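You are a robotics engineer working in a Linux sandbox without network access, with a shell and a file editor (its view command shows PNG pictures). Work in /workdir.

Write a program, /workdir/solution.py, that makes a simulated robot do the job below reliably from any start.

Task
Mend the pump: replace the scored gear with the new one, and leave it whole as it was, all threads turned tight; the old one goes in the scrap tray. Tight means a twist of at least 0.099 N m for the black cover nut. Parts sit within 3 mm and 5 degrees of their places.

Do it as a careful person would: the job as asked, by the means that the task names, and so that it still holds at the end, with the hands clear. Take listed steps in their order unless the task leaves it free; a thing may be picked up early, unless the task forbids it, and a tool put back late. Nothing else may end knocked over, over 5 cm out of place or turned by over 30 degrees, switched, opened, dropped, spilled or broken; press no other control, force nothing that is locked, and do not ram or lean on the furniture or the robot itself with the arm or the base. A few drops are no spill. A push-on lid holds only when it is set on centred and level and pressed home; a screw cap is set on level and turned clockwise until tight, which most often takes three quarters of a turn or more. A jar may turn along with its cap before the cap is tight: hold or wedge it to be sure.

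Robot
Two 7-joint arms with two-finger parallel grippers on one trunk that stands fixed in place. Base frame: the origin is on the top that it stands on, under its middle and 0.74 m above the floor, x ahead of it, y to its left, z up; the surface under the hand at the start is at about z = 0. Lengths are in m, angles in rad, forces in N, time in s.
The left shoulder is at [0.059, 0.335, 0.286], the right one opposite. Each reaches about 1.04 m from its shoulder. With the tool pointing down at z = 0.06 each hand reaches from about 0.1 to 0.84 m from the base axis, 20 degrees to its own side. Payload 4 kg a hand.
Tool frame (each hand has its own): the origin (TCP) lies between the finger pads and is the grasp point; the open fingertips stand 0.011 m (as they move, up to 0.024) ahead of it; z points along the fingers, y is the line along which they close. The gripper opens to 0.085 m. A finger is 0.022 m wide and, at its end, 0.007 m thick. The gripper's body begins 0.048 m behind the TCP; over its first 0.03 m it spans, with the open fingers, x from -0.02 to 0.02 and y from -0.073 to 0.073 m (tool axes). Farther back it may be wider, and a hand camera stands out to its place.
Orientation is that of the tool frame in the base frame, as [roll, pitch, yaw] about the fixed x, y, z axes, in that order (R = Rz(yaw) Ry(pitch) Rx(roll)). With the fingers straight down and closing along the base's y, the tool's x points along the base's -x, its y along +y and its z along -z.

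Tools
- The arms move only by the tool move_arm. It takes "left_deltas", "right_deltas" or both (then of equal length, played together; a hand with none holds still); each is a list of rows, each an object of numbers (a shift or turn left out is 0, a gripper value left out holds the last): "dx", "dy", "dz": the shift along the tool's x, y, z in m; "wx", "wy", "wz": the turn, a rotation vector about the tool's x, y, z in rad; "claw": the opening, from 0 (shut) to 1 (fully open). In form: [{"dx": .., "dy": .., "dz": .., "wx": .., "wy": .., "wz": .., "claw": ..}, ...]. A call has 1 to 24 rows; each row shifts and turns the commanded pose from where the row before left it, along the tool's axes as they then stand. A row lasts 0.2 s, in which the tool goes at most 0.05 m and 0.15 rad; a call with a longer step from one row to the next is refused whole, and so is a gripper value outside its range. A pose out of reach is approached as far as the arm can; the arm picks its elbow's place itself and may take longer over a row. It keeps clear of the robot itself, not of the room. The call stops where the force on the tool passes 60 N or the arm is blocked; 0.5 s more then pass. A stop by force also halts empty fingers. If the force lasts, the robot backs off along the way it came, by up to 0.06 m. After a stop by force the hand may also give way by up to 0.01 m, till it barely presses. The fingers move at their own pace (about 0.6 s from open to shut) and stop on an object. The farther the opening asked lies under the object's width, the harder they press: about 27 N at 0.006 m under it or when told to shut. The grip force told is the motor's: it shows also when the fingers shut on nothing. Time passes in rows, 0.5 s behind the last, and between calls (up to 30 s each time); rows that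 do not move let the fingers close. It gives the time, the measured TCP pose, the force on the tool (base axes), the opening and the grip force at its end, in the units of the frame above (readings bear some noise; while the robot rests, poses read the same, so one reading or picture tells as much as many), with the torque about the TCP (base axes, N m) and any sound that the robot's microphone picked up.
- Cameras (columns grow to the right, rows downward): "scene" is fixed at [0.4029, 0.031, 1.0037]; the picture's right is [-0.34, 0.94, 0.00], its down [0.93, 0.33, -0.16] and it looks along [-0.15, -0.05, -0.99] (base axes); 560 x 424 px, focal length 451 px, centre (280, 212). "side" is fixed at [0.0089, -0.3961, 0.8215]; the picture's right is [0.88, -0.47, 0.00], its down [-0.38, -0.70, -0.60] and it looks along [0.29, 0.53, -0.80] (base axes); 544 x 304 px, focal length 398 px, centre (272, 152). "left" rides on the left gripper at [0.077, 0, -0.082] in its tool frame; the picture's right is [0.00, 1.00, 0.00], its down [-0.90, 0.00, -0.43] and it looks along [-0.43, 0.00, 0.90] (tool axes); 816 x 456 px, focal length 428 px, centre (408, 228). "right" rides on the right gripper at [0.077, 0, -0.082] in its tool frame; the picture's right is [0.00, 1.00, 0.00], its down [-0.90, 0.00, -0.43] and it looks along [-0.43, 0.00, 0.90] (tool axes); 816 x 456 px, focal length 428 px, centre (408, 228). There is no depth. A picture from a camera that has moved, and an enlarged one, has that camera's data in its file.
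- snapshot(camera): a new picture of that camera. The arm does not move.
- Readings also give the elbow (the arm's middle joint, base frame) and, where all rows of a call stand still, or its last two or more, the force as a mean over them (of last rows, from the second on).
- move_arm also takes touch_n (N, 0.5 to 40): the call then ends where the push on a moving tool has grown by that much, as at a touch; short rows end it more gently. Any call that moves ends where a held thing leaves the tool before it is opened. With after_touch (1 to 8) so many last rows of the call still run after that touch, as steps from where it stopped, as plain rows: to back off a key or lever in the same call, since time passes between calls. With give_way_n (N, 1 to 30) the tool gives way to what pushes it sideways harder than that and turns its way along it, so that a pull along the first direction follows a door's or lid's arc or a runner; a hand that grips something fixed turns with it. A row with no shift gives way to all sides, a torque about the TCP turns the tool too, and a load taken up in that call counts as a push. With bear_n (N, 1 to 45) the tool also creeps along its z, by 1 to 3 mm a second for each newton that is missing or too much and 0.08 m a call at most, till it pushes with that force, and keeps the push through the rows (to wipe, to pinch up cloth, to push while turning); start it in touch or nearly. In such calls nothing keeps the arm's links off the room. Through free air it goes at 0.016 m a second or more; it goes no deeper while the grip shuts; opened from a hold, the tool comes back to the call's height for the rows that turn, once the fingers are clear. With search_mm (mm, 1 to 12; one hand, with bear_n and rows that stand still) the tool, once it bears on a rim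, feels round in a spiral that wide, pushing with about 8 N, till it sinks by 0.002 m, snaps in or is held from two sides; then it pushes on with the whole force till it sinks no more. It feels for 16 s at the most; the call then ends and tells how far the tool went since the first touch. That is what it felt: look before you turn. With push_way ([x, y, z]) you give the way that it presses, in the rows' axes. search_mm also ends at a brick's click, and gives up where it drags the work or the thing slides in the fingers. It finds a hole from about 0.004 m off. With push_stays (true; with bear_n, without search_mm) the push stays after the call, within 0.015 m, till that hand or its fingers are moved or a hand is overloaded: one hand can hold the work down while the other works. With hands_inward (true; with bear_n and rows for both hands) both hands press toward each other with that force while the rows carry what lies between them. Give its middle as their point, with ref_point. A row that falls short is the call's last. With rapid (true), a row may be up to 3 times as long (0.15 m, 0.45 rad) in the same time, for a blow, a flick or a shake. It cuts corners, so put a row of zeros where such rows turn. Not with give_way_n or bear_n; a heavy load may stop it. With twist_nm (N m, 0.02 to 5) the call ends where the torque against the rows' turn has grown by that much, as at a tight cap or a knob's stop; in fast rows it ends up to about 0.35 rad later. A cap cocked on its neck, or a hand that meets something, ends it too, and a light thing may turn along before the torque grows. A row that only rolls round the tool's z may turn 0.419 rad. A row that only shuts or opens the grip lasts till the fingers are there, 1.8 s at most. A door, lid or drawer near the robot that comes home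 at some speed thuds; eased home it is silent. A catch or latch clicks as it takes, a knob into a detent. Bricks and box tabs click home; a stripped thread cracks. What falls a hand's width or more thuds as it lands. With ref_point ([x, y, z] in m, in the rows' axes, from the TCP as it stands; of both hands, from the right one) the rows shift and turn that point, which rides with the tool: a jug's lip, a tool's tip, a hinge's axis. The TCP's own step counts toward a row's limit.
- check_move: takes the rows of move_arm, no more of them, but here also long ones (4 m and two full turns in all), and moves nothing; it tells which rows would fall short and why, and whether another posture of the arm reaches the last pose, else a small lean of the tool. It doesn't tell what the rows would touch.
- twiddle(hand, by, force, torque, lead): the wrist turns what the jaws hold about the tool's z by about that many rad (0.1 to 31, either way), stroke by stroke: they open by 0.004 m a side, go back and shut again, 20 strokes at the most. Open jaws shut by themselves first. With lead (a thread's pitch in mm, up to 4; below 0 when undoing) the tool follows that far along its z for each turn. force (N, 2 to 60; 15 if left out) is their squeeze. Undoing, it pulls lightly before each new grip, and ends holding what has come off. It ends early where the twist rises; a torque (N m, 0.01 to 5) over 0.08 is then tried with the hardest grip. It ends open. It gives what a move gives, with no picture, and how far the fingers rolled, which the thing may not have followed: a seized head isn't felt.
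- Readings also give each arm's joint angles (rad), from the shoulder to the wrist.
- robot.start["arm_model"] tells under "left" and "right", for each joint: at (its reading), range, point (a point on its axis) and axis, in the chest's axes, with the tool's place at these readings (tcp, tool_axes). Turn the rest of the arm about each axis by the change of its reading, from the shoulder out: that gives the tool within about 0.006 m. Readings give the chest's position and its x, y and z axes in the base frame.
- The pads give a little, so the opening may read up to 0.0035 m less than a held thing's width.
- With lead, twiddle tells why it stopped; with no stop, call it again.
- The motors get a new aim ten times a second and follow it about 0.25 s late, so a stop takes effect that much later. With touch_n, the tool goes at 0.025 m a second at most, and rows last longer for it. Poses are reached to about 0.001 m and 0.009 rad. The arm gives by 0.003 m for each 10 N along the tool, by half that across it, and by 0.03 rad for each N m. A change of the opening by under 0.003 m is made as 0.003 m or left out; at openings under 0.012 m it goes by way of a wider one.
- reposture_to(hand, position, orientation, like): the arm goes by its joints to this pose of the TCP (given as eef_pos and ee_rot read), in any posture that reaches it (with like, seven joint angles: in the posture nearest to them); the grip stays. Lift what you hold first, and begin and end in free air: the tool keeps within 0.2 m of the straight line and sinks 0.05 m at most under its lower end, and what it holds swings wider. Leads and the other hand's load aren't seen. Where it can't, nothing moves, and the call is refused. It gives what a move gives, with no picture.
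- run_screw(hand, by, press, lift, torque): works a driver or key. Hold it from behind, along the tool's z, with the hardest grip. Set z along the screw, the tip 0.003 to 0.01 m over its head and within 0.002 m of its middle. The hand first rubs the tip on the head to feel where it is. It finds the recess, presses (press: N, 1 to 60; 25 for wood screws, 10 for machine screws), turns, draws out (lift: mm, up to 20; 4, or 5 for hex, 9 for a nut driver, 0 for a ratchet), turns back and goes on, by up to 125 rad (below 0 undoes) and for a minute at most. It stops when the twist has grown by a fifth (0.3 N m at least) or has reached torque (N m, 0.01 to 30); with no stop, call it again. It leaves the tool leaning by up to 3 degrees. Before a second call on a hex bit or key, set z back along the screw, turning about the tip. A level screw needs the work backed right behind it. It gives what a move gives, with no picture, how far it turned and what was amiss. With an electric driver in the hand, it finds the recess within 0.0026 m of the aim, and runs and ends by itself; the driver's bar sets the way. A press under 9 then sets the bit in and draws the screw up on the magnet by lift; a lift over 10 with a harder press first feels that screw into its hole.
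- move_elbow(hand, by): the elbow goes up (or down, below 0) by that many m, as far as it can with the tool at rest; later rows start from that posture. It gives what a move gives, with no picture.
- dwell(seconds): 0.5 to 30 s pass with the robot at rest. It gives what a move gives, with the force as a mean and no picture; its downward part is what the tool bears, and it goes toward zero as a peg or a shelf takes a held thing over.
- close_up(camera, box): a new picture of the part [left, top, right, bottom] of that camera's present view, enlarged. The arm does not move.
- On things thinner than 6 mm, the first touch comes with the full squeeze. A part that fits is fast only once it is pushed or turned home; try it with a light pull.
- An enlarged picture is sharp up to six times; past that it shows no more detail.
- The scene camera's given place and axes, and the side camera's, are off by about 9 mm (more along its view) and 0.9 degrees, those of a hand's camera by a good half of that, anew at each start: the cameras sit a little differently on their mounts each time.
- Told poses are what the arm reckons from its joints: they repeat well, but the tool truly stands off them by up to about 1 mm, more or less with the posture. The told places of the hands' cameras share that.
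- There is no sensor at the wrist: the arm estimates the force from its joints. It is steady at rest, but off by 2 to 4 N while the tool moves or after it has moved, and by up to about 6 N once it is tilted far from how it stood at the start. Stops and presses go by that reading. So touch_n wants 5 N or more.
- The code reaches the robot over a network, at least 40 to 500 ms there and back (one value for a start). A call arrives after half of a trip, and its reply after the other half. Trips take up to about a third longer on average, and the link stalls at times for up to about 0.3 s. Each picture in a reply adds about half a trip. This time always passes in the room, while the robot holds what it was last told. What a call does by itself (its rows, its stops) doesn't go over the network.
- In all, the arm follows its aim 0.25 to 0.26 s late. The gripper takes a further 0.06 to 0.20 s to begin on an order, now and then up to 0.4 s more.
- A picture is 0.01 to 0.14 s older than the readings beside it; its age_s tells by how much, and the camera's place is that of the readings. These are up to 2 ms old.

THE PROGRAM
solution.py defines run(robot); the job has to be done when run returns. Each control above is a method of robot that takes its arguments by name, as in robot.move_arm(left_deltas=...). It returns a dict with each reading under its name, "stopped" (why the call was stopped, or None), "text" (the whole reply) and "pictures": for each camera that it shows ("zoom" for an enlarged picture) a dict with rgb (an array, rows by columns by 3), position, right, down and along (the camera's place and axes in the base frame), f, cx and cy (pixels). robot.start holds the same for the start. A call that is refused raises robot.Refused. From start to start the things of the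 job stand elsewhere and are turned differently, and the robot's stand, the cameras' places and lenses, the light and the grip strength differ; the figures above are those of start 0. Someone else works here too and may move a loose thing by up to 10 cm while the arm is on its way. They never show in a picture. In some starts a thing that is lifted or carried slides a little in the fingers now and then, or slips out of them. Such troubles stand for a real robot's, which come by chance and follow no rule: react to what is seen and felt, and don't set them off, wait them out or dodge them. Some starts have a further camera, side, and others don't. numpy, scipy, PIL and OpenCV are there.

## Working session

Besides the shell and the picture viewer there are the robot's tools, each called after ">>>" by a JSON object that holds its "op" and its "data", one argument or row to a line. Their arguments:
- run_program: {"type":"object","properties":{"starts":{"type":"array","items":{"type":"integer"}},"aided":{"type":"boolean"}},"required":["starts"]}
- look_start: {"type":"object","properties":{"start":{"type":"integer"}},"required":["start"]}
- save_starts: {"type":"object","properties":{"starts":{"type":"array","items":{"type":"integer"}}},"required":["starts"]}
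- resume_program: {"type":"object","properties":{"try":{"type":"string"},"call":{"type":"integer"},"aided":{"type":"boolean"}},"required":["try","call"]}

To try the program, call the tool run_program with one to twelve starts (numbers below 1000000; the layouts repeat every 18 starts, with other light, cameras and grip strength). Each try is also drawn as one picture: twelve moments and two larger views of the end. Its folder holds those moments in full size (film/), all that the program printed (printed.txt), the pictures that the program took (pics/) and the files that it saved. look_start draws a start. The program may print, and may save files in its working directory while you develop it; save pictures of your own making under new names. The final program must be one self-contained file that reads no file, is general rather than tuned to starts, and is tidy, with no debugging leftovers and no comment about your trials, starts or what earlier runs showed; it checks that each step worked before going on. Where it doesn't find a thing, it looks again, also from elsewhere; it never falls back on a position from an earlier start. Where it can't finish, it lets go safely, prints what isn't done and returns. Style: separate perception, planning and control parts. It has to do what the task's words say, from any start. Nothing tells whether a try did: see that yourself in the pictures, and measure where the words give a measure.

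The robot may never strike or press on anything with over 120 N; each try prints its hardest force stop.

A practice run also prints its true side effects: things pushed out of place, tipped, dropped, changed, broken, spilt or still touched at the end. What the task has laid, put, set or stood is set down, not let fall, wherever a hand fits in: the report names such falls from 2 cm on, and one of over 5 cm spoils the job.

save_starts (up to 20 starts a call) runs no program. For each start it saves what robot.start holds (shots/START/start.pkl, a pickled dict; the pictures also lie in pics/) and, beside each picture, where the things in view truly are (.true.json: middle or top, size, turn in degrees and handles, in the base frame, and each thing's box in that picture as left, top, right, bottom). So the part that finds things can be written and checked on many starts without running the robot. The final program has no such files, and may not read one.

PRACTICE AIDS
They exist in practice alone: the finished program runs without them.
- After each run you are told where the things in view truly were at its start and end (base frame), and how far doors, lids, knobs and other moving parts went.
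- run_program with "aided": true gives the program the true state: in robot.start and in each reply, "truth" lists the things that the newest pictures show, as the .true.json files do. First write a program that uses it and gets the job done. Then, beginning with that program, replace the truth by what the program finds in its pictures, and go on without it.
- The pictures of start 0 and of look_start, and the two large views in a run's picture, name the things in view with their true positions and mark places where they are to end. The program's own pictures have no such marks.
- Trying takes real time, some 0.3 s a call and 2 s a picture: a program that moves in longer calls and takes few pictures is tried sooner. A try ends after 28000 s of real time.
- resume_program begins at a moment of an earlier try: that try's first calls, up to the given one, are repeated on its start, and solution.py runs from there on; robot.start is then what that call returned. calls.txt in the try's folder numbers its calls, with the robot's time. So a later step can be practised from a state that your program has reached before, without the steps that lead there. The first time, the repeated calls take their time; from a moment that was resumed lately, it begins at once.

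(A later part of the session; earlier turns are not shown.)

>>> {"op": "run_program", "data": {
  "starts": [100,101,102,103,104,105,106,107,108,109,110,111]
}}

```text
start 100: the program ran to its end; ended at 1118 s after 550 calls; force stops 0; side effects: none; picture: runs/026_start100/film.png
truly, at the start (base frame, m): drive gear middle [0.294, -0.039, 0.075], turned -72.0 degrees; new gear middle [0.239, 0.145, 0.037], turned -49.0 degrees; gear cover middle [0.294, -0.015, 0.082], turned -90.0 degrees; black cover nut middle [0.294, 0.033, 0.082], turned -90.0 degrees; black cover nut middle [0.256, -0.061, 0.082], turned -90.0 degrees; black cover nut middle [0.332, -0.061, 0.082], turned -90.0 degrees; scrap tray top [0.315, -0.231, 0.004], turned -82.0 degrees; gear pump body middle [0.294, -0.018, 0.051], turned -90.0 degrees; gear pump leaflet middle [0.599, 0.037, 0.133], turned -90.0 degrees; gear board middle [0.289, 0.172, 0.007], turned -85.0 degrees; oil pump board middle [0.294, -0.018, 0.011], turned -90.0 degrees; blue work t-shirt middle [0.265, -0.494, 0.039], its own corners (two of the hem, then the upper outer ends) [[0.145, -0.437, 0.002], [0.22, -0.47, 0.002], [0.245, -0.56, 0.001], [0.197, -0.366, 0.001]], the middle of its top edge [0.384, -0.515, 0.002], 14% lying open; scrap tray middle [0.315, -0.231, 0.015], turned -82.0 degrees; crane pump handle middle [0.822, -0.21, 0.374], turned to -0.0 degrees (shut 0.0, open 40.0)
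truly, at the end (base frame, m): drive gear middle [0.294, -0.041, 0.075], turned -72.0 degrees; new gear middle [0.294, -0.009, 0.067], turned -90.0 degrees; gear cover middle [0.294, -0.016, 0.082], turned -90.0 degrees; black cover nut middle [0.294, 0.032, 0.082], turned 141.0 degrees; black cover nut middle [0.256, -0.062, 0.082], turned 142.0 degrees; black cover nut middle [0.332, -0.063, 0.082], turned 143.0 degrees; scored gear middle [0.316, -0.233, 0.027], turned -82.0 degrees; scrap tray top [0.315, -0.231, 0.004], turned -82.0 degrees; folded work t-shirt middle [0.516, 0.434, 0.029], turned -89.0 degrees; folded work t-shirt middle [0.508, 0.432, 0.009], turned -91.0 degrees; blue work t-shirt middle [0.265, -0.494, 0.039], its own corners (two of the hem, then the upper outer ends) [[0.145, -0.437, 0.002], [0.22, -0.47, 0.002], [0.245, -0.56, 0.001], [0.197, -0.366, 0.001]], the middle of its top edge [0.384, -0.515, 0.002], 14% lying open; crane pump handle middle [0.822, -0.21, 0.374], turned to -0.0 degrees (shut 0.0, open 40.0)
truly, parts that move: crane pump handle turns from 0 (shut) to 40 (open) degrees: -0 at the start, -0 to -0 on the way, -0 at the end
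The first nut is tight: it stands firm against 0.155 N m.
The second nut is tight: it stands firm against 0.155 N m.
The third nut is tight: it stands firm against 0.155 N m.
The pump is mended.

start 101: the program ran to its end; ended at 1049 s after 534 calls; force stops 0; side effects: none; picture: runs/026_start101/film.png
truly, at the start (base frame, m): drive gear middle [0.223, -0.11, 0.075], turned -72.0 degrees; new gear middle [0.153, 0.145, 0.037], turned 159.0 degrees; gear cover middle [0.223, -0.085, 0.082], turned -90.0 degrees; black cover nut middle [0.223, -0.038, 0.082], turned -90.0 degrees; black cover nut middle [0.185, -0.132, 0.082], turned -90.0 degrees; black cover nut middle [0.261, -0.132, 0.082], turned -90.0 degrees; scrap tray top [0.279, -0.312, 0.004], turned -56.0 degrees; gear pump leaflet middle [0.528, -0.034, 0.133], turned -90.0 degrees; crane pump handle middle [0.751, -0.281, 0.374], turned to -0.0 degrees (shut 0.0, open 40.0); crane release valve middle [0.826, -0.206, 0.18], turned to 0.0 degrees (shut 0.0, open 90.0); blue work t-shirt middle [0.194, -0.564, 0.039], its own corners (two of the hem, then the upper outer ends) [[0.075, -0.508, 0.002], [0.15, -0.541, 0.002], [0.175, -0.63, 0.001], [0.126, -0.436, 0.001]], the middle of its top edge [0.313, -0.586, 0.002], 14% lying open; scrap tray middle [0.279, -0.312, 0.015], turned -56.0 degrees; gear pump body middle [0.223, -0.089, 0.051], turned -90.0 degrees; oil pump board middle [0.223, -0.089, 0.011], turned -90.0 degrees
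truly, at the end (base frame, m): drive gear middle [0.225, -0.109, 0.075], turned -71.0 degrees; new gear middle [0.225, -0.077, 0.067], turned 162.0 degrees; gear cover middle [0.225, -0.085, 0.082], turned -90.0 degrees; black cover nut middle [0.225, -0.037, 0.082], turned 141.0 degrees; black cover nut middle [0.187, -0.132, 0.082], turned 140.0 degrees; black cover nut middle [0.263, -0.131, 0.082], turned 140.0 degrees; scored gear middle [0.278, -0.312, 0.027], turned -92.0 degrees; scrap tray top [0.279, -0.312, 0.004], turned -56.0 degrees; crane pump handle middle [0.751, -0.281, 0.374], turned to -0.0 degrees (shut 0.0, open 40.0); folded work t-shirt middle [0.445, 0.363, 0.029], turned -89.0 degrees; folded work t-shirt middle [0.438, 0.361, 0.009], turned -91.0 degrees
truly, parts that move: crane pump handle turns from 0 (shut) to 40 (open) degrees: -0 at the start, -0 to -0 on the way, -0 at the end; crane release valve turns from 0 (shut) to 90 (open) degrees: 0 at the start, 0 to 0 on the way, 0 at the end
The first nut is tight: it stands firm against 0.158 N m.
The second nut is tight: it stands firm against 0.158 N m.
The third nut is tight: it stands firm against 0.158 N m.
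The pump is mended.

start 102: the program ran to its end; ended at 1239 s after 643 calls; force stops 0; side effects: none; picture: runs/026_start102/film.png
truly, at the start (base frame, m): drive gear middle [0.294, 0.031, 0.075], turned -72.0 degrees; new gear middle [0.229, 0.235, 0.037], turned -164.0 degrees; gear cover middle [0.294, 0.056, 0.082], turned -90.0 degrees; black cover nut middle [0.294, 0.103, 0.082], turned -90.0 degrees; black cover nut middle [0.256, 0.009, 0.082], turned -90.0 degrees; black cover nut middle [0.332, 0.009, 0.082], turned -90.0 degrees; scrap tray top [0.314, -0.147, 0.004], turned -79.0 degrees; gear pump leaflet middle [0.599, 0.108, 0.133], turned -90.0 degrees; scrap tray middle [0.314, -0.147, 0.015], turned -79.0 degrees; gear board middle [0.296, 0.245, 0.007], turned -90.0 degrees; folded work t-shirt middle [0.516, 0.505, 0.029], turned -89.0 degrees; folded work t-shirt middle [0.508, 0.503, 0.009], turned -91.0 degrees; gear pump body middle [0.294, 0.052, 0.051], turned -90.0 degrees; blue work t-shirt middle [0.265, -0.423, 0.039], its own corners (two of the hem, then the upper outer ends) [[0.145, -0.367, 0.002], [0.22, -0.399, 0.002], [0.245, -0.489, 0.001], [0.197, -0.295, 0.001]], the middle of its top edge [0.384, -0.445, 0.002], 14% lying open; crane pump handle middle [0.822, -0.14, 0.374], turned to -0.0 degrees (shut 0.0, open 40.0); oil pump board middle [0.294, 0.052, 0.011], turned -90.0 degrees
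truly, at the end (base frame, m): drive gear middle [0.294, 0.031, 0.075], turned -71.0 degrees; new gear middle [0.294, 0.063, 0.067], turned -162.0 degrees; gear cover middle [0.294, 0.055, 0.082], turned -90.0 degrees; black cover nut middle [0.293, 0.103, 0.082], turned 140.0 degrees; black cover nut middle [0.256, 0.009, 0.082], turned 80.0 degrees; black cover nut middle [0.332, 0.009, 0.082], turned -100.0 degrees; scored gear middle [0.316, -0.15, 0.027], turned -79.0 degrees; scrap tray top [0.314, -0.147, 0.004], turned -79.0 degrees; blue work t-shirt middle [0.265, -0.423, 0.039], its own corners (two of the hem, then the upper outer ends) [[0.145, -0.367, 0.002], [0.22, -0.399, 0.002], [0.245, -0.489, 0.001], [0.197, -0.295, 0.001]], the middle of its top edge [0.384, -0.445, 0.002], 14% lying open; folded work t-shirt middle [0.516, 0.505, 0.029], turned -89.0 degrees
truly, parts that move: crane pump handle turns from 0 (shut) to 40 (open) degrees: -0 at the start, -0 to -0 on the way, -0 at the end
Setback: the second nut stopped short of its place.
Setback: the second nut stopped short of its place.
Setback: the second nut stopped short of its place.
Setback: the second nut can't be got at.
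Setback: the second nut can't be got at.
Setback: the cover has left the fingers.
The first nut is tight: it stands firm against 0.158 N m.
The second nut is tight: it stands firm against 0.158 N m.
The third nut is tight: it stands firm against 0.158 N m.
The pump is mended.

start 103: the program ran to its end; ended at 1170 s after 576 calls; force stops 0; side effects: none; picture: runs/026_start103/film.png
truly, at the start (base frame, m): drive gear middle [0.294, -0.039, 0.075], turned -72.0 degrees; new gear middle [0.228, 0.188, 0.037], turned -125.0 degrees; gear cover middle [0.294, -0.015, 0.082], turned -90.0 degrees; black cover nut middle [0.294, 0.033, 0.082], turned -90.0 degrees; black cover nut middle [0.256, -0.061, 0.082], turned -90.0 degrees; black cover nut middle [0.332, -0.061, 0.082], turned -90.0 degrees; scrap tray top [0.3, -0.22, 0.004], turned -102.0 degrees; scrap tray middle [0.3, -0.22, 0.015], turned -102.0 degrees; gear pump body middle [0.294, -0.018, 0.051], turned -90.0 degrees; gear pump leaflet middle [0.599, 0.037, 0.133], turned -90.0 degrees; gear board middle [0.296, 0.175, 0.007], turned -90.0 degrees; blue work t-shirt middle [0.265, -0.494, 0.039], its own corners (two of the hem, then the upper outer ends) [[0.145, -0.437, 0.002], [0.22, -0.47, 0.002], [0.245, -0.56, 0.001], [0.197, -0.366, 0.001]], the middle of its top edge [0.384, -0.515, 0.002], 14% lying open; oil pump board middle [0.294, -0.018, 0.011], turned -90.0 degrees
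truly, at the end (base frame, m): drive gear middle [0.294, -0.038, 0.075], turned -71.0 degrees; new gear middle [0.294, -0.006, 0.067], turned -128.0 degrees; gear cover middle [0.293, -0.014, 0.082], turned -90.0 degrees; black cover nut middle [0.293, 0.033, 0.082], turned 141.0 degrees; black cover nut middle [0.255, -0.061, 0.082], turned -102.0 degrees; black cover nut middle [0.331, -0.061, 0.082], turned 140.0 degrees; scored gear middle [0.301, -0.221, 0.027], turned -102.0 degrees; scrap tray top [0.3, -0.22, 0.004], turned -102.0 degrees; folded work t-shirt middle [0.516, 0.434, 0.029], turned -89.0 degrees; folded work t-shirt middle [0.508, 0.432, 0.009], turned -91.0 degrees; blue work t-shirt middle [0.265, -0.494, 0.039], its own corners (two of the hem, then the upper outer ends) [[0.145, -0.437, 0.002], [0.22, -0.47, 0.002], [0.245, -0.56, 0.001], [0.197, -0.366, 0.001]], the middle of its top edge [0.384, -0.515, 0.002], 14% lying open
Setback: the scored gear has left the fingers.
Setback: the cover has left the fingers.
The first nut is tight: it stands firm against 0.158 N m.
The second nut is tight: it stands firm against 0.158 N m.
The third nut is tight: it stands firm against 0.158 N m.
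The pump is mended.

start 104: the program ran to its end; ended at 1114 s after 538 calls; force stops 0; side effects: none; picture: runs/026_start104/film.png
truly, at the start (base frame, m): drive gear middle [0.294, 0.031, 0.075], turned -72.0 degrees; new gear middle [0.227, 0.245, 0.037], turned -129.0 degrees; gear cover middle [0.294, 0.056, 0.082], turned -90.0 degrees; black cover nut middle [0.294, 0.103, 0.082], turned -90.0 degrees; black cover nut middle [0.256, 0.009, 0.082], turned -90.0 degrees; black cover nut middle [0.332, 0.009, 0.082], turned -90.0 degrees; scrap tray top [0.344, -0.15, 0.004], turned -76.0 degrees; gear pump leaflet middle [0.599, 0.108, 0.133], turned -90.0 degrees; gear board middle [0.296, 0.245, 0.007], turned -90.0 degrees; gear pump body middle [0.294, 0.052, 0.051], turned -90.0 degrees; scrap tray middle [0.344, -0.15, 0.015], turned -76.0 degrees; oil pump board middle [0.294, 0.052, 0.011], turned -90.0 degrees; crane pump handle middle [0.822, -0.14, 0.374], turned to -0.0 degrees (shut 0.0, open 40.0); blue work t-shirt middle [0.265, -0.423, 0.039], its own corners (two of the hem, then the upper outer ends) [[0.145, -0.367, 0.002], [0.22, -0.399, 0.002], [0.245, -0.489, 0.001], [0.197, -0.295, 0.001]], the middle of its top edge [0.384, -0.445, 0.002], 14% lying open; folded work t-shirt middle [0.516, 0.505, 0.029], turned -89.0 degrees; folded work t-shirt middle [0.508, 0.503, 0.009], turned -91.0 degrees
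truly, at the end (base frame, m): drive gear middle [0.293, 0.032, 0.075], turned -72.0 degrees; new gear middle [0.293, 0.064, 0.067], turned -126.0 degrees; gear cover middle [0.293, 0.057, 0.082], turned -90.0 degrees; black cover nut middle [0.293, 0.104, 0.082], turned 140.0 degrees; black cover nut middle [0.255, 0.01, 0.082], turned 139.0 degrees; black cover nut middle [0.331, 0.01, 0.082], turned 22.0 degrees; scored gear middle [0.347, -0.15, 0.027], turned -77.0 degrees; scrap tray top [0.344, -0.15, 0.004], turned -76.0 degrees; blue work t-shirt middle [0.265, -0.423, 0.039], its own corners (two of the hem, then the upper outer ends) [[0.145, -0.367, 0.002], [0.22, -0.399, 0.002], [0.245, -0.489, 0.001], [0.197, -0.295, 0.001]], the middle of its top edge [0.384, -0.445, 0.002], 14% lying open; folded work t-shirt middle [0.516, 0.505, 0.029], turned -89.0 degrees
truly, parts that move: crane pump handle turns from 0 (shut) to 40 (open) degrees: -0 at the start, -0 to -0 on the way, -0 at the end
The first nut is tight: it stands firm against 0.158 N m.
The second nut is tight: it stands firm against 0.158 N m.
The third nut is tight: it stands firm against 0.158 N m.
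The pump is mended.

start 105: the program ran to its end; ended at 1061 s after 539 calls; force stops 0; side effects: none; picture: runs/026_start105/film.png
truly, at the start (base frame, m): drive gear middle [0.223, -0.11, 0.075], turned -72.0 degrees; new gear middle [0.127, 0.112, 0.037], turned -21.0 degrees; gear cover middle [0.223, -0.085, 0.082], turned -90.0 degrees; black cover nut middle [0.223, -0.038, 0.082], turned -90.0 degrees; black cover nut middle [0.185, -0.132, 0.082], turned -90.0 degrees; black cover nut middle [0.261, -0.132, 0.082], turned -90.0 degrees; scrap tray top [0.248, -0.276, 0.004], turned -82.0 degrees; gear pump leaflet middle [0.528, -0.034, 0.133], turned -90.0 degrees; crane pump handle middle [0.751, -0.281, 0.374], turned to -0.0 degrees (shut 0.0, open 40.0); blue work t-shirt middle [0.194, -0.564, 0.039], its own corners (two of the hem, then the upper outer ends) [[0.074, -0.508, 0.002], [0.149, -0.541, 0.002], [0.174, -0.63, 0.001], [0.126, -0.436, 0.001]], the middle of its top edge [0.313, -0.586, 0.002], 14% lying open; gear pump body middle [0.223, -0.089, 0.051], turned -90.0 degrees; oil pump board middle [0.223, -0.089, 0.011], turned -90.0 degrees; crane release valve middle [0.826, -0.206, 0.18], turned to 0.0 degrees (shut 0.0, open 90.0)
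truly, at the end (base frame, m): drive gear middle [0.222, -0.108, 0.075], turned -72.0 degrees; new gear middle [0.222, -0.076, 0.067], turned -18.0 degrees; gear cover middle [0.222, -0.083, 0.082], turned -90.0 degrees; black cover nut middle [0.222, -0.036, 0.082], turned -161.0 degrees; black cover nut middle [0.184, -0.13, 0.082], turned -102.0 degrees; black cover nut middle [0.26, -0.13, 0.082], turned -161.0 degrees; scored gear middle [0.248, -0.277, 0.027], turned -82.0 degrees; scrap tray top [0.248, -0.276, 0.004], turned -82.0 degrees; folded work t-shirt middle [0.445, 0.363, 0.029], turned -89.0 degrees; folded work t-shirt middle [0.438, 0.361, 0.009], turned -91.0 degrees
truly, parts that move: crane pump handle turns from 0 (shut) to 40 (open) degrees: -0 at the start, -0 to -0 on the way, -0 at the end; crane release valve turns from 0 (shut) to 90 (open) degrees: 0 at the start, 0 to 0 on the way, 0 at the end
The first nut is tight: it stands firm against 0.158 N m.
The second nut is tight: it stands firm against 0.158 N m.
The third nut is tight: it stands firm against 0.158 N m.
The pump is mended.

start 106: the program ran to its end; ended at 1216 s after 549 calls; force stops 0; side effects: none; picture: runs/026_start106/film.png
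truly, at the start (base frame, m): drive gear middle [0.223, -0.11, 0.075], turned -72.0 degrees; new gear middle [0.137, 0.13, 0.037], turned -15.0 degrees; gear cover middle [0.223, -0.085, 0.082], turned -90.0 degrees; black cover nut middle [0.223, -0.038, 0.082], turned -90.0 degrees; black cover nut middle [0.185, -0.132, 0.082], turned -90.0 degrees; black cover nut middle [0.261, -0.132, 0.082], turned -90.0 degrees; scrap tray top [0.269, -0.281, 0.004], turned -87.0 degrees; gear pump leaflet middle [0.528, -0.034, 0.133], turned -90.0 degrees; crane pump handle middle [0.751, -0.281, 0.374], turned to -0.0 degrees (shut 0.0, open 40.0); scrap tray middle [0.269, -0.281, 0.015], turned -87.0 degrees; blue work t-shirt middle [0.194, -0.564, 0.039], its own corners (two of the hem, then the upper outer ends) [[0.075, -0.508, 0.002], [0.15, -0.541, 0.002], [0.175, -0.63, 0.001], [0.126, -0.436, 0.001]], the middle of its top edge [0.313, -0.586, 0.002], 14% lying open; gear pump body middle [0.223, -0.089, 0.051], turned -90.0 degrees
truly, at the end (base frame, m): drive gear middle [0.222, -0.109, 0.075], turned -72.0 degrees; new gear middle [0.223, -0.078, 0.067], turned -18.0 degrees; gear cover middle [0.222, -0.085, 0.082], turned -90.0 degrees; black cover nut middle [0.223, -0.037, 0.082], turned 144.0 degrees; black cover nut middle [0.185, -0.131, 0.082], turned -96.0 degrees; black cover nut middle [0.261, -0.132, 0.082], turned -96.0 degrees; scored gear middle [0.27, -0.281, 0.027], turned -88.0 degrees; scrap tray top [0.269, -0.281, 0.004], turned -87.0 degrees; crane pump handle middle [0.751, -0.281, 0.374], turned to -0.0 degrees (shut 0.0, open 40.0); folded work t-shirt middle [0.445, 0.363, 0.029], turned -89.0 degrees; folded work t-shirt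 middle [0.438, 0.361, 0.009], turned -91.0 degrees
truly, parts that move: crane pump handle turns from 0 (shut) to 40 (open) degrees: -0 at the start, -0 to -0 on the way, -0 at the end
The first nut is tight: it stands firm against 0.141 N m.
The second nut is tight: it stands firm against 0.141 N m.
The third nut is tight: it stands firm against 0.141 N m.
The pump is mended.

start 107: the program ran to its end; ended at 1096 s after 538 calls; force stops 0; side effects: none; picture: runs/026_start107/film.png
truly, at the start (base frame, m): drive gear middle [0.294, 0.031, 0.075], turned -72.0 degrees; new gear middle [0.251, 0.241, 0.037], turned -177.0 degrees; gear cover middle [0.294, 0.056, 0.082], turned -90.0 degrees; black cover nut middle [0.294, 0.103, 0.082], turned -90.0 degrees; black cover nut middle [0.256, 0.009, 0.082], turned -90.0 degrees; black cover nut middle [0.332, 0.009, 0.082], turned -90.0 degrees; scrap tray top [0.332, -0.168, 0.004], turned -100.0 degrees; gear pump leaflet middle [0.599, 0.108, 0.133], turned -90.0 degrees; scrap tray middle [0.332, -0.168, 0.015], turned -100.0 degrees; crane pump handle middle [0.822, -0.14, 0.374], turned to -0.0 degrees (shut 0.0, open 40.0); gear board middle [0.296, 0.245, 0.007], turned -90.0 degrees; blue work t-shirt middle [0.265, -0.423, 0.039], its own corners (two of the hem, then the upper outer ends) [[0.145, -0.367, 0.002], [0.22, -0.399, 0.002], [0.245, -0.489, 0.001], [0.197, -0.295, 0.001]], the middle of its top edge [0.384, -0.445, 0.002], 14% lying open; folded work t-shirt middle [0.516, 0.505, 0.029], turned -89.0 degrees; folded work t-shirt middle [0.508, 0.503, 0.009], turned -91.0 degrees; gear pump body middle [0.294, 0.052, 0.051], turned -90.0 degrees; oil pump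 board middle [0.294, 0.052, 0.011], turned -90.0 degrees
truly, at the end (base frame, m): drive gear middle [0.293, 0.03, 0.075], turned -72.0 degrees; new gear middle [0.293, 0.062, 0.067], turned -162.0 degrees; gear cover middle [0.293, 0.055, 0.082], turned -90.0 degrees; black cover nut middle [0.293, 0.102, 0.082], turned 140.0 degrees; black cover nut middle [0.255, 0.008, 0.082], turned 139.0 degrees; black cover nut middle [0.331, 0.008, 0.082], turned -99.0 degrees; scored gear middle [0.332, -0.169, 0.027], turned -99.0 degrees; scrap tray top [0.332, -0.168, 0.004], turned -100.0 degrees; blue work t-shirt middle [0.265, -0.423, 0.039], its own corners (two of the hem, then the upper outer ends) [[0.145, -0.367, 0.002], [0.22, -0.399, 0.002], [0.245, -0.489, 0.001], [0.197, -0.295, 0.001]], the middle of its top edge [0.384, -0.445, 0.002], 14% lying open; folded work t-shirt middle [0.516, 0.505, 0.029], turned -89.0 degrees
truly, parts that move: crane pump handle turns from 0 (shut) to 40 (open) degrees: -0 at the start, -0 to -0 on the way, -0 at the end
The first nut is tight: it stands firm against 0.158 N m.
The second nut is tight: it stands firm against 0.158 N m.
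The third nut is tight: it stands firm against 0.158 N m.
The pump is mended.

start 108: the program ran to its end; ended at 1055 s after 536 calls; force stops 0; side effects: none; picture: runs/026_start108/film.png
truly, at the start (base frame, m): drive gear middle [0.294, 0.031, 0.075], turned -72.0 degrees; new gear middle [0.22, 0.214, 0.037], turned 87.0 degrees; gear cover middle [0.294, 0.056, 0.082], turned -90.0 degrees; black cover nut middle [0.294, 0.103, 0.082], turned -90.0 degrees; black cover nut middle [0.256, 0.009, 0.082], turned -90.0 degrees; black cover nut middle [0.332, 0.009, 0.082], turned -90.0 degrees; scrap tray top [0.339, -0.168, 0.004], turned -79.0 degrees; gear pump body middle [0.294, 0.052, 0.051], turned -90.0 degrees; scrap tray middle [0.339, -0.168, 0.015], turned -79.0 degrees; gear pump leaflet middle [0.599, 0.108, 0.133], turned -90.0 degrees; oil pump board middle [0.294, 0.052, 0.011], turned -90.0 degrees; gear board middle [0.296, 0.245, 0.007], turned -90.0 degrees; crane pump handle middle [0.822, -0.14, 0.374], turned to -0.0 degrees (shut 0.0, open 40.0); blue work t-shirt middle [0.265, -0.423, 0.039], its own corners (two of the hem, then the upper outer ends) [[0.145, -0.367, 0.002], [0.22, -0.399, 0.002], [0.245, -0.489, 0.001], [0.197, -0.295, 0.001]], the middle of its top edge [0.384, -0.445, 0.002], 14% lying open
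truly, at the end (base frame, m): drive gear middle [0.293, 0.032, 0.075], turned -72.0 degrees; new gear middle [0.293, 0.064, 0.067], turned 90.0 degrees; gear cover middle [0.293, 0.057, 0.082], turned -90.0 degrees; black cover nut middle [0.293, 0.104, 0.082], turned 139.0 degrees; black cover nut middle [0.255, 0.01, 0.082], turned 140.0 degrees; black cover nut middle [0.331, 0.01, 0.082], turned 141.0 degrees; scored gear middle [0.338, -0.168, 0.027], turned -79.0 degrees; scrap tray top [0.339, -0.168, 0.004], turned -79.0 degrees; blue work t-shirt middle [0.265, -0.423, 0.039], its own corners (two of the hem, then the upper outer ends) [[0.145, -0.367, 0.002], [0.22, -0.399, 0.002], [0.245, -0.489, 0.001], [0.197, -0.295, 0.001]], the middle of its top edge [0.384, -0.445, 0.002], 14% lying open; folded work t-shirt middle [0.516, 0.505, 0.029], turned -89.0 degrees
truly, parts that move: crane pump handle turns from 0 (shut) to 40 (open) degrees: -0 at the start, -0 to -0 on the way, -0 at the end; crane release valve turns from 0 (shut) to 90 (open) degrees: 0 at the start, 0 to 0 on the way, 0 at the end
The first nut is tight: it stands firm against 0.158 N m.
The second nut is tight: it stands firm against 0.158 N m.
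The third nut is tight: it stands firm against 0.158 N m.
The pump is mended.

start 109: the program ran to its end; ended at 1054 s after 544 calls; force stops 0; side effects: none; picture: runs/026_start109/film.png
truly, at the start (base frame, m): drive gear middle [0.294, 0.031, 0.075], turned -72.0 degrees; new gear middle [0.195, 0.256, 0.037], turned 80.0 degrees; gear cover middle [0.294, 0.056, 0.082], turned -90.0 degrees; black cover nut middle [0.294, 0.103, 0.082], turned -90.0 degrees; black cover nut middle [0.256, 0.009, 0.082], turned -90.0 degrees; black cover nut middle [0.332, 0.009, 0.082], turned -90.0 degrees; scrap tray top [0.343, -0.149, 0.004], turned -87.0 degrees; gear pump leaflet middle [0.599, 0.108, 0.133], turned -90.0 degrees; scrap tray middle [0.343, -0.149, 0.015], turned -87.0 degrees; gear board middle [0.296, 0.245, 0.007], turned -90.0 degrees; gear pump body middle [0.294, 0.052, 0.051], turned -90.0 degrees; folded work t-shirt middle [0.516, 0.505, 0.029], turned -89.0 degrees; crane pump handle middle [0.822, -0.14, 0.374], turned to -0.0 degrees (shut 0.0, open 40.0); blue work t-shirt middle [0.265, -0.423, 0.039], its own corners (two of the hem, then the upper outer ends) [[0.145, -0.367, 0.002], [0.22, -0.399, 0.002], [0.245, -0.489, 0.001], [0.197, -0.295, 0.001]], the middle of its top edge [0.384, -0.445, 0.002], 14% lying open; folded work t-shirt middle [0.508, 0.503, 0.009], turned -91.0 degrees; oil pump board middle [0.294, 0.052, 0.011], turned -90.0 degrees
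truly, at the end (base frame, m): drive gear middle [0.295, 0.031, 0.075], turned -72.0 degrees; new gear middle [0.295, 0.063, 0.067], turned 18.0 degrees; gear cover middle [0.295, 0.055, 0.082], turned -90.0 degrees; black cover nut middle [0.295, 0.103, 0.082], turned 141.0 degrees; black cover nut middle [0.257, 0.008, 0.082], turned -99.0 degrees; black cover nut middle [0.333, 0.009, 0.082], turned 139.0 degrees; scored gear middle [0.343, -0.149, 0.027], turned -87.0 degrees; scrap tray top [0.343, -0.149, 0.004], turned -87.0 degrees; blue work t-shirt middle [0.265, -0.423, 0.039], its own corners (two of the hem, then the upper outer ends) [[0.145, -0.367, 0.002], [0.22, -0.399, 0.002], [0.245, -0.489, 0.001], [0.197, -0.295, 0.001]], the middle of its top edge [0.384, -0.445, 0.002], 14% lying open; folded work t-shirt middle [0.516, 0.505, 0.029], turned -89.0 degrees; folded work t-shirt middle [0.508, 0.503, 0.009], turned -91.0 degrees
truly, parts that move: crane pump handle turns from 0 (shut) to 40 (open) degrees: -0 at the start, -0 to -0 on the way, -0 at the end
The first nut is tight: it stands firm against 0.158 N m.
The second nut is tight: it stands firm against 0.158 N m.
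The third nut is tight: it stands firm against 0.158 N m.
The pump is mended.

start 110: the program ran to its end; ended at 1092 s after 561 calls; force stops 0; side effects: none; picture: runs/026_start110/film.png
truly, at the start (base frame, m): drive gear middle [0.294, 0.031, 0.075], turned -72.0 degrees; new gear middle [0.266, 0.265, 0.037], turned -171.0 degrees; gear cover middle [0.294, 0.056, 0.082], turned -90.0 degrees; black cover nut middle [0.294, 0.103, 0.082], turned -90.0 degrees; black cover nut middle [0.332, 0.009, 0.082], turned -90.0 degrees; scrap tray top [0.351, -0.16, 0.004], turned -106.0 degrees; gear pump leaflet middle [0.6, 0.111, 0.133], turned -89.0 degrees; scrap tray middle [0.351, -0.16, 0.015], turned -106.0 degrees; gear pump body middle [0.294, 0.052, 0.051], turned -90.0 degrees; gear board middle [0.296, 0.245, 0.007], turned -90.0 degrees; oil pump board middle [0.294, 0.052, 0.011], turned -90.0 degrees
truly, at the end (base frame, m): drive gear middle [0.294, 0.03, 0.075], turned -72.0 degrees; new gear middle [0.295, 0.062, 0.067], turned -162.0 degrees; gear cover middle [0.294, 0.055, 0.082], turned -90.0 degrees; black cover nut middle [0.295, 0.102, 0.082], turned -100.0 degrees; black cover nut middle [0.257, 0.008, 0.082], turned 139.0 degrees; black cover nut middle [0.333, 0.008, 0.082], turned 140.0 degrees; scored gear middle [0.351, -0.161, 0.027], turned -70.0 degrees; scrap tray top [0.351, -0.16, 0.004], turned -106.0 degrees; blue work t-shirt middle [0.265, -0.423, 0.039], its own corners (two of the hem, then the upper outer ends) [[0.145, -0.367, 0.002], [0.22, -0.399, 0.002], [0.245, -0.489, 0.001], [0.197, -0.295, 0.001]], the middle of its top edge [0.384, -0.445, 0.002], 14% lying open; folded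 work t-shirt middle [0.516, 0.505, 0.029], turned -89.0 degrees
truly, parts that move: crane pump handle turns from 0 (shut) to 40 (open) degrees: -0 at the start, -0 to -0 on the way, -0 at the end; crane release valve turns from 0 (shut) to 90 (open) degrees: 0 at the start, 0 to 0 on the way, 0 at the end
Setback: the third nut has left the fingers.
The first nut is tight: it stands firm against 0.158 N m.
The second nut is tight: it stands firm against 0.158 N m.
The third nut is tight: it stands firm against 0.158 N m.
The pump is mended.

start 111: the program ran to its end; ended at 1191 s after 542 calls; force stops 0; side effects: none; picture: runs/026_start111/film.png
truly, at the start (base frame, m): drive gear middle [0.294, -0.039, 0.075], turned -72.0 degrees; new gear middle [0.25, 0.219, 0.037], turned 163.0 degrees; gear cover middle [0.294, -0.015, 0.082], turned -90.0 degrees; black cover nut middle [0.294, 0.033, 0.082], turned -90.0 degrees; black cover nut middle [0.256, -0.061, 0.082], turned -90.0 degrees; black cover nut middle [0.332, -0.061, 0.082], turned -90.0 degrees; scrap tray top [0.325, -0.243, 0.004], turned -89.0 degrees; gear pump body middle [0.294, -0.018, 0.051], turned -90.0 degrees; gear pump leaflet middle [0.599, 0.037, 0.133], turned -90.0 degrees; scrap tray middle [0.325, -0.243, 0.015], turned -89.0 degrees; gear board middle [0.296, 0.175, 0.007], turned -90.0 degrees; oil pump board middle [0.294, -0.018, 0.011], turned -90.0 degrees; blue work t-shirt middle [0.264, -0.494, 0.039], its own corners (two of the hem, then the upper outer ends) [[0.145, -0.437, 0.002], [0.22, -0.47, 0.002], [0.245, -0.56, 0.001], [0.197, -0.366, 0.001]], the middle of its top edge [0.384, -0.516, 0.002], 14% lying open; crane pump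 handle middle [0.822, -0.211, 0.374], turned to -0.0 degrees (shut 0.0, open 40.0)
truly, at the end (base frame, m): drive gear middle [0.295, -0.04, 0.075], turned -72.0 degrees; new gear middle [0.295, -0.008, 0.067], turned 161.0 degrees; gear cover middle [0.295, -0.016, 0.082], turned -90.0 degrees; black cover nut middle [0.295, 0.032, 0.082], turned 142.0 degrees; black cover nut middle [0.258, -0.062, 0.082], turned 141.0 degrees; black cover nut middle [0.334, -0.062, 0.082], turned 141.0 degrees; scored gear middle [0.327, -0.244, 0.027], turned -89.0 degrees; scrap tray top [0.325, -0.243, 0.004], turned -89.0 degrees; folded work t-shirt middle [0.516, 0.434, 0.029], turned -89.0 degrees; folded work t-shirt middle [0.508, 0.432, 0.009], turned -91.0 degrees; blue work t-shirt middle [0.264, -0.494, 0.039], its own corners (two of the hem, then the upper outer ends) [[0.145, -0.437, 0.002], [0.22, -0.47, 0.002], [0.245, -0.56, 0.001], [0.197, -0.366, 0.001]], the middle of its top edge [0.384, -0.516, 0.002], 14% lying open; crane pump handle middle [0.822, -0.211, 0.374], turned to -0.0 degrees (shut 0.0, open 40.0)
truly, parts that move: crane pump handle turns from 0 (shut) to 40 (open) degrees: -0 at the start, -0 to -0 on the way, -0 at the end
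The first nut is tight: it stands firm against 0.158 N m.
The second nut is tight: it stands firm against 0.158 N m.
The third nut is tight: it stands firm against 0.158 N m.
The pump is mended.
```

```bash
cd /workdir && ls && cp -r src src_026 && ls tries 2>/dev/null | tail -20
```

```text
pics
runs
shots
solution.py
src
src_019
src_022
src_025
start0
tools
view
```

```bash
cd /workdir && ls runs | tail -14 && cat tools/lv.py && grep -n "setback\|stopped short\|got at" runs/026_start102/log.txt | head -30
```

```text
025_start59
025_start60
026_start100
026_start101
026_start102
026_start103
026_start104
026_start105
026_start106
026_start107
026_start108
026_start109
026_start110
026_start111
"""lv.py RUN from to [m] [minsup]: compact log"""
import sys,re
run,a,b=sys.argv[1],int(sys.argv[2]),int(sys.argv[3]);mv='m' in sys.argv[4:];ms=([float(x) for x in sys.argv[4:] if x!='m']+[0])[0]
for l in open(f'/workdir/runs/{run}/log.txt'):
    w=l.split()
    if not w or not w[0].isdigit() or not a<=int(w[0])<=b: continue
    if w[2] in 'lr':
        if not mv and 'STOP' not in l: continue
        l=re.sub(r'err \[.*?\] \[.*?\] ','',l);l=re.sub(r' q \[.*?\]','',l)
    m=re.search(r'sup (\S+)',l)
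    if m and float(m[1])<ms: continue
    if 'height' in l: continue
    l=re.sub(r' n \d+ mv \[.*?\] \S+','',l);l=re.sub(r'^(\d+) \d+s',r'\1',l)
    print(re.sub(r' +',' ',l).replace('TRUE','T').replace('fit','').replace('()','').replace('. ',' ').replace('.]',']').replace('.0 ',' ').replace('SETBACK','SB').rstrip()[:150])
179:146 318s SETBACK the second nut stopped short of its place
187:153 328s SETBACK the second nut stopped short of its place
195:160 338s SETBACK the second nut stopped short of its place
217:184 385s SETBACK the second nut can't be got at
231:199 414s SETBACK the second nut can't be got at
```

```bash
cd /workdir && cat src/g_job.py
```

```text
# ======================================================================================
# The job
# ======================================================================================

TIGHT = 0.099


class Job:
    """The steps of the repair. Each starts from what the scene holds, so it can be taken up again."""

    def __init__(self, robot):
        self.scene = Scene()
        self.planner = Planner(self.scene)
        self.hands = Hands(robot, self.scene, self.planner)

    def steps(self):
        def for_each_nut(words, action):
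            return [(words.format(nut.name), functools.partial(action, nut, stud))
                    for nut, stud in zip(self.scene.nuts, STUDS)]

        return [("looking over the bench", self.prepare),
                *for_each_nut("taking off the {}", self.take_off_nut),
                ("taking off the cover", self.take_off_cover),
                ("scrapping the scored gear", self.scrap_old_gear),
                ("fitting the new gear", self.fit_new_gear),
                ("putting the cover back", self.put_on_cover),
                *for_each_nut("putting the {} back", self.put_on_nut),
                *for_each_nut("tightening the {}", self.tighten),
                ("checking the work", self.check_work)]

    def attempt(self, step):
        """Does a step, and takes it up again after each setback."""
        setback = None
        for count in range(ATTEMPTS):
            try:
                if setback:
                    self.hands.recover(setback, afresh=count % 3 == 0)
                return step()
            except Setback as why:
                print(f"Setback: {why}.")
                setback = why
        raise Trouble(setback)

    def prepare(self):
        self.hands.get_ready()
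        self.hands.search(self.scene.pump, self.scene.tray, self.scene.new_gear)

    def take_off_nut(self, nut, stud):
        if nut.host is self.scene.pump:
            self.unscrew(nut, stud)
        self.hands.deliver(nut, self.planner.parking_seat(nut))

    def take_off_cover(self):
        self.hands.deliver(self.scene.cover, self.planner.parking_seat(self.scene.cover))

    def scrap_old_gear(self):
        self.hands.deliver(self.scene.old_gear, self.planner.tray_seat())

    def fit_new_gear(self):
        """Takes the new gear, sees how the drive gear's teeth stand, and lowers it between them."""
        hands, drive, gear = self.hands, self.scene.drive, self.scene.new_gear
        hands.take(gear, self.planner.gear_seat())
        arm, hand = hands.arm, hands.goal(self.planner.gear_seat()) @ inverse(gear.place)
        arm.travel(viewpoint(carry(drive.pose, drive.shape.face * MM * Z), yaw_of(hand), CARRY_HEIGHT + arm.lowest()))
        self.scene.confirm(arm.camera, self.scene.pump)
        if not self.scene.look_at(arm.camera, drive):
            raise Setback("the drive gear's teeth can't be made out")
        hands.deliver(gear, self.planner.gear_seat())

    def put_on_cover(self):
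        self.hands.deliver(self.scene.cover, self.planner.cover_seat())

    def put_on_nut(self, nut, stud):
        """Sets a nut on its stud and runs it down, with a light grip, to just short of the cover."""
        hands, seat = self.hands, self.planner.nut_seat(stud)
        if nut.host is self.scene.pump:
            hands.reach_for(nut, twist=STROKE / 2)
        else:
            hands.take(nut, seat)
            goal = hands.set_down(seat)
            hands.arm.load = None
            nut.put(goal, self.scene.pump)
            self.stroke(nut, -STROKE)
        for _ in range(16):
            squaring = self.regrip(nut, stud, STROKE / 2)
            left = (nut.place[2, 3] / MM - COVER_TOP) / PITCH * 2 * math.pi - 0.6
            if left < 0.3:
                return
            hands.arm.shut(nut, 12 * MM, squaring)
            self.stroke(nut, -min(left, STROKE))
        raise Trouble(f"the {nut.name} does not go down its thread")

    def tighten(self, nut, stud):
        """Turns a nut until it sits on the cover and no longer yields to a twist well over the one asked for."""
        if nut.host is not self.scene.pump:
            self.put_on_nut(nut, stud)
        self.hands.reach_for(nut, twist=30 * DEG)
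        arm = self.hands.arm
        firm = float(np.clip(0.0064 * arm.strength, 1.2 * TIGHT, 1.6 * TIGHT))
        squaring = self.regrip(nut, stud, 30 * DEG)
        for torque in (firm,) * 8 + (1.1 * TIGHT,) * 3:
            arm.run(squaring)
            before = yaw_of(nut.pose)
            held = arm.twiddle(2.0, torque)
            if held:
                nut.place[2, 3] = COVER_TOP * MM
            nut.put(upright(nut.pose[:3, 3], yaw_of(arm.pose)), self.scene.pump)
            squaring = self.regrip(nut, stud, 30 * DEG)
            turned = abs(wrap(yaw_of(nut.pose) - before, FLAT))
            if held and turned < 4 * DEG and nut.place[2, 3] < (COVER_TOP + 2.5) * MM:
                return print(f"The {nut.name} is tight: it stands firm against {torque:.3f} N m.")
        raise Trouble(f"the {nut.name} does not get tight")

    def check_work(self):
        """Sees from above that the cover and the nuts are on the pump and the scored gear is in the tray."""
        scene = self.scene
        self.hands.search(scene.pump, scene.tray)
        scene.confirm(self.hands.arm.camera, scene.cover, *scene.nuts, scene.old_gear)
        for part in (scene.new_gear, scene.cover, *scene.nuts):
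            if part.host is not scene.pump:
                raise Trouble(f"the {part.name} is not on the pump")
        if scene.old_gear.host is not scene.tray:
            self.scrap_old_gear()

    def unscrew(self, nut, stud):
        """Turns a nut off its stud, stroke by stroke; it ends holding it."""
        self.hands.reach_for(nut, twist=-STROKE / 2)
        arm = self.hands.arm
        for count in range(16):
            arm.shut(nut, first=self.regrip(nut, stud, -STROKE / 2))
            if count == 0:
                self.stroke(nut, FLAT / 2)
                if arm.opening > nut.grip.width + 0.8 * MM:
                    raise Setback(f"the jaws slip round the {nut.name}")
            self.stroke(nut, STROKE - (FLAT / 2 if count == 0 else 0))
            if nut.place[2, 3] > (THREAD_TOP + 0.3) * MM:
                held = inverse(arm.pose) @ nut.pose
                if not arm.slide(7 * MM, 8, pace=2 * MM):
                    nut.place[2, 3] = THREAD_TOP * MM
                    self.hands.take_hold(nut)
                    nut.place = held
                    return
        raise Trouble(f"the {nut.name} does not come off")

    def stroke(self, nut, angle):
        arm = self.hands.arm
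        arm.run(arm.screw(nut, angle), rapid=True)
        nut.put(nut.pose @ along_thread(angle), self.scene.pump)

    def regrip(self, nut, stud, twist):
        """Opens the jaws, winds the wrist to about this twist and looks; gives steps that square them to the nut."""
        arm = self.hands.arm
        arm.wind_to(hand_on_nut(arm.reach, nut, twist), nut.grip.opening)
        self.scene.look_at_nut(arm.camera, nut, stud)
        return arm.way_to(hand_on_nut(arm.reach, nut, arm.reach.twist(arm.aim)))

    def withdraw(self):
        """Lays down what is still held, and takes the hand out of the way."""
        hands = self.hands
        hands.recover(None, afresh=False)
        if hands.arm.load:
            hands.lay_down()
        hands.arm.travel(hands.arm.rest)


def run(robot):
    job = Job(robot)
    steps = job.steps()
    try:
        while steps:
            job.attempt(steps[0][1])
            steps.pop(0)
        print("The pump is mended.")
    except Exception as why:
        print(f"Stopped: {why}. Not done: {', '.join(name for name, _ in steps)}.")
    try:
        job.attempt(job.withdraw)
    except Exception as why:
        print(f"The hands are not clear: {why}.")
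```

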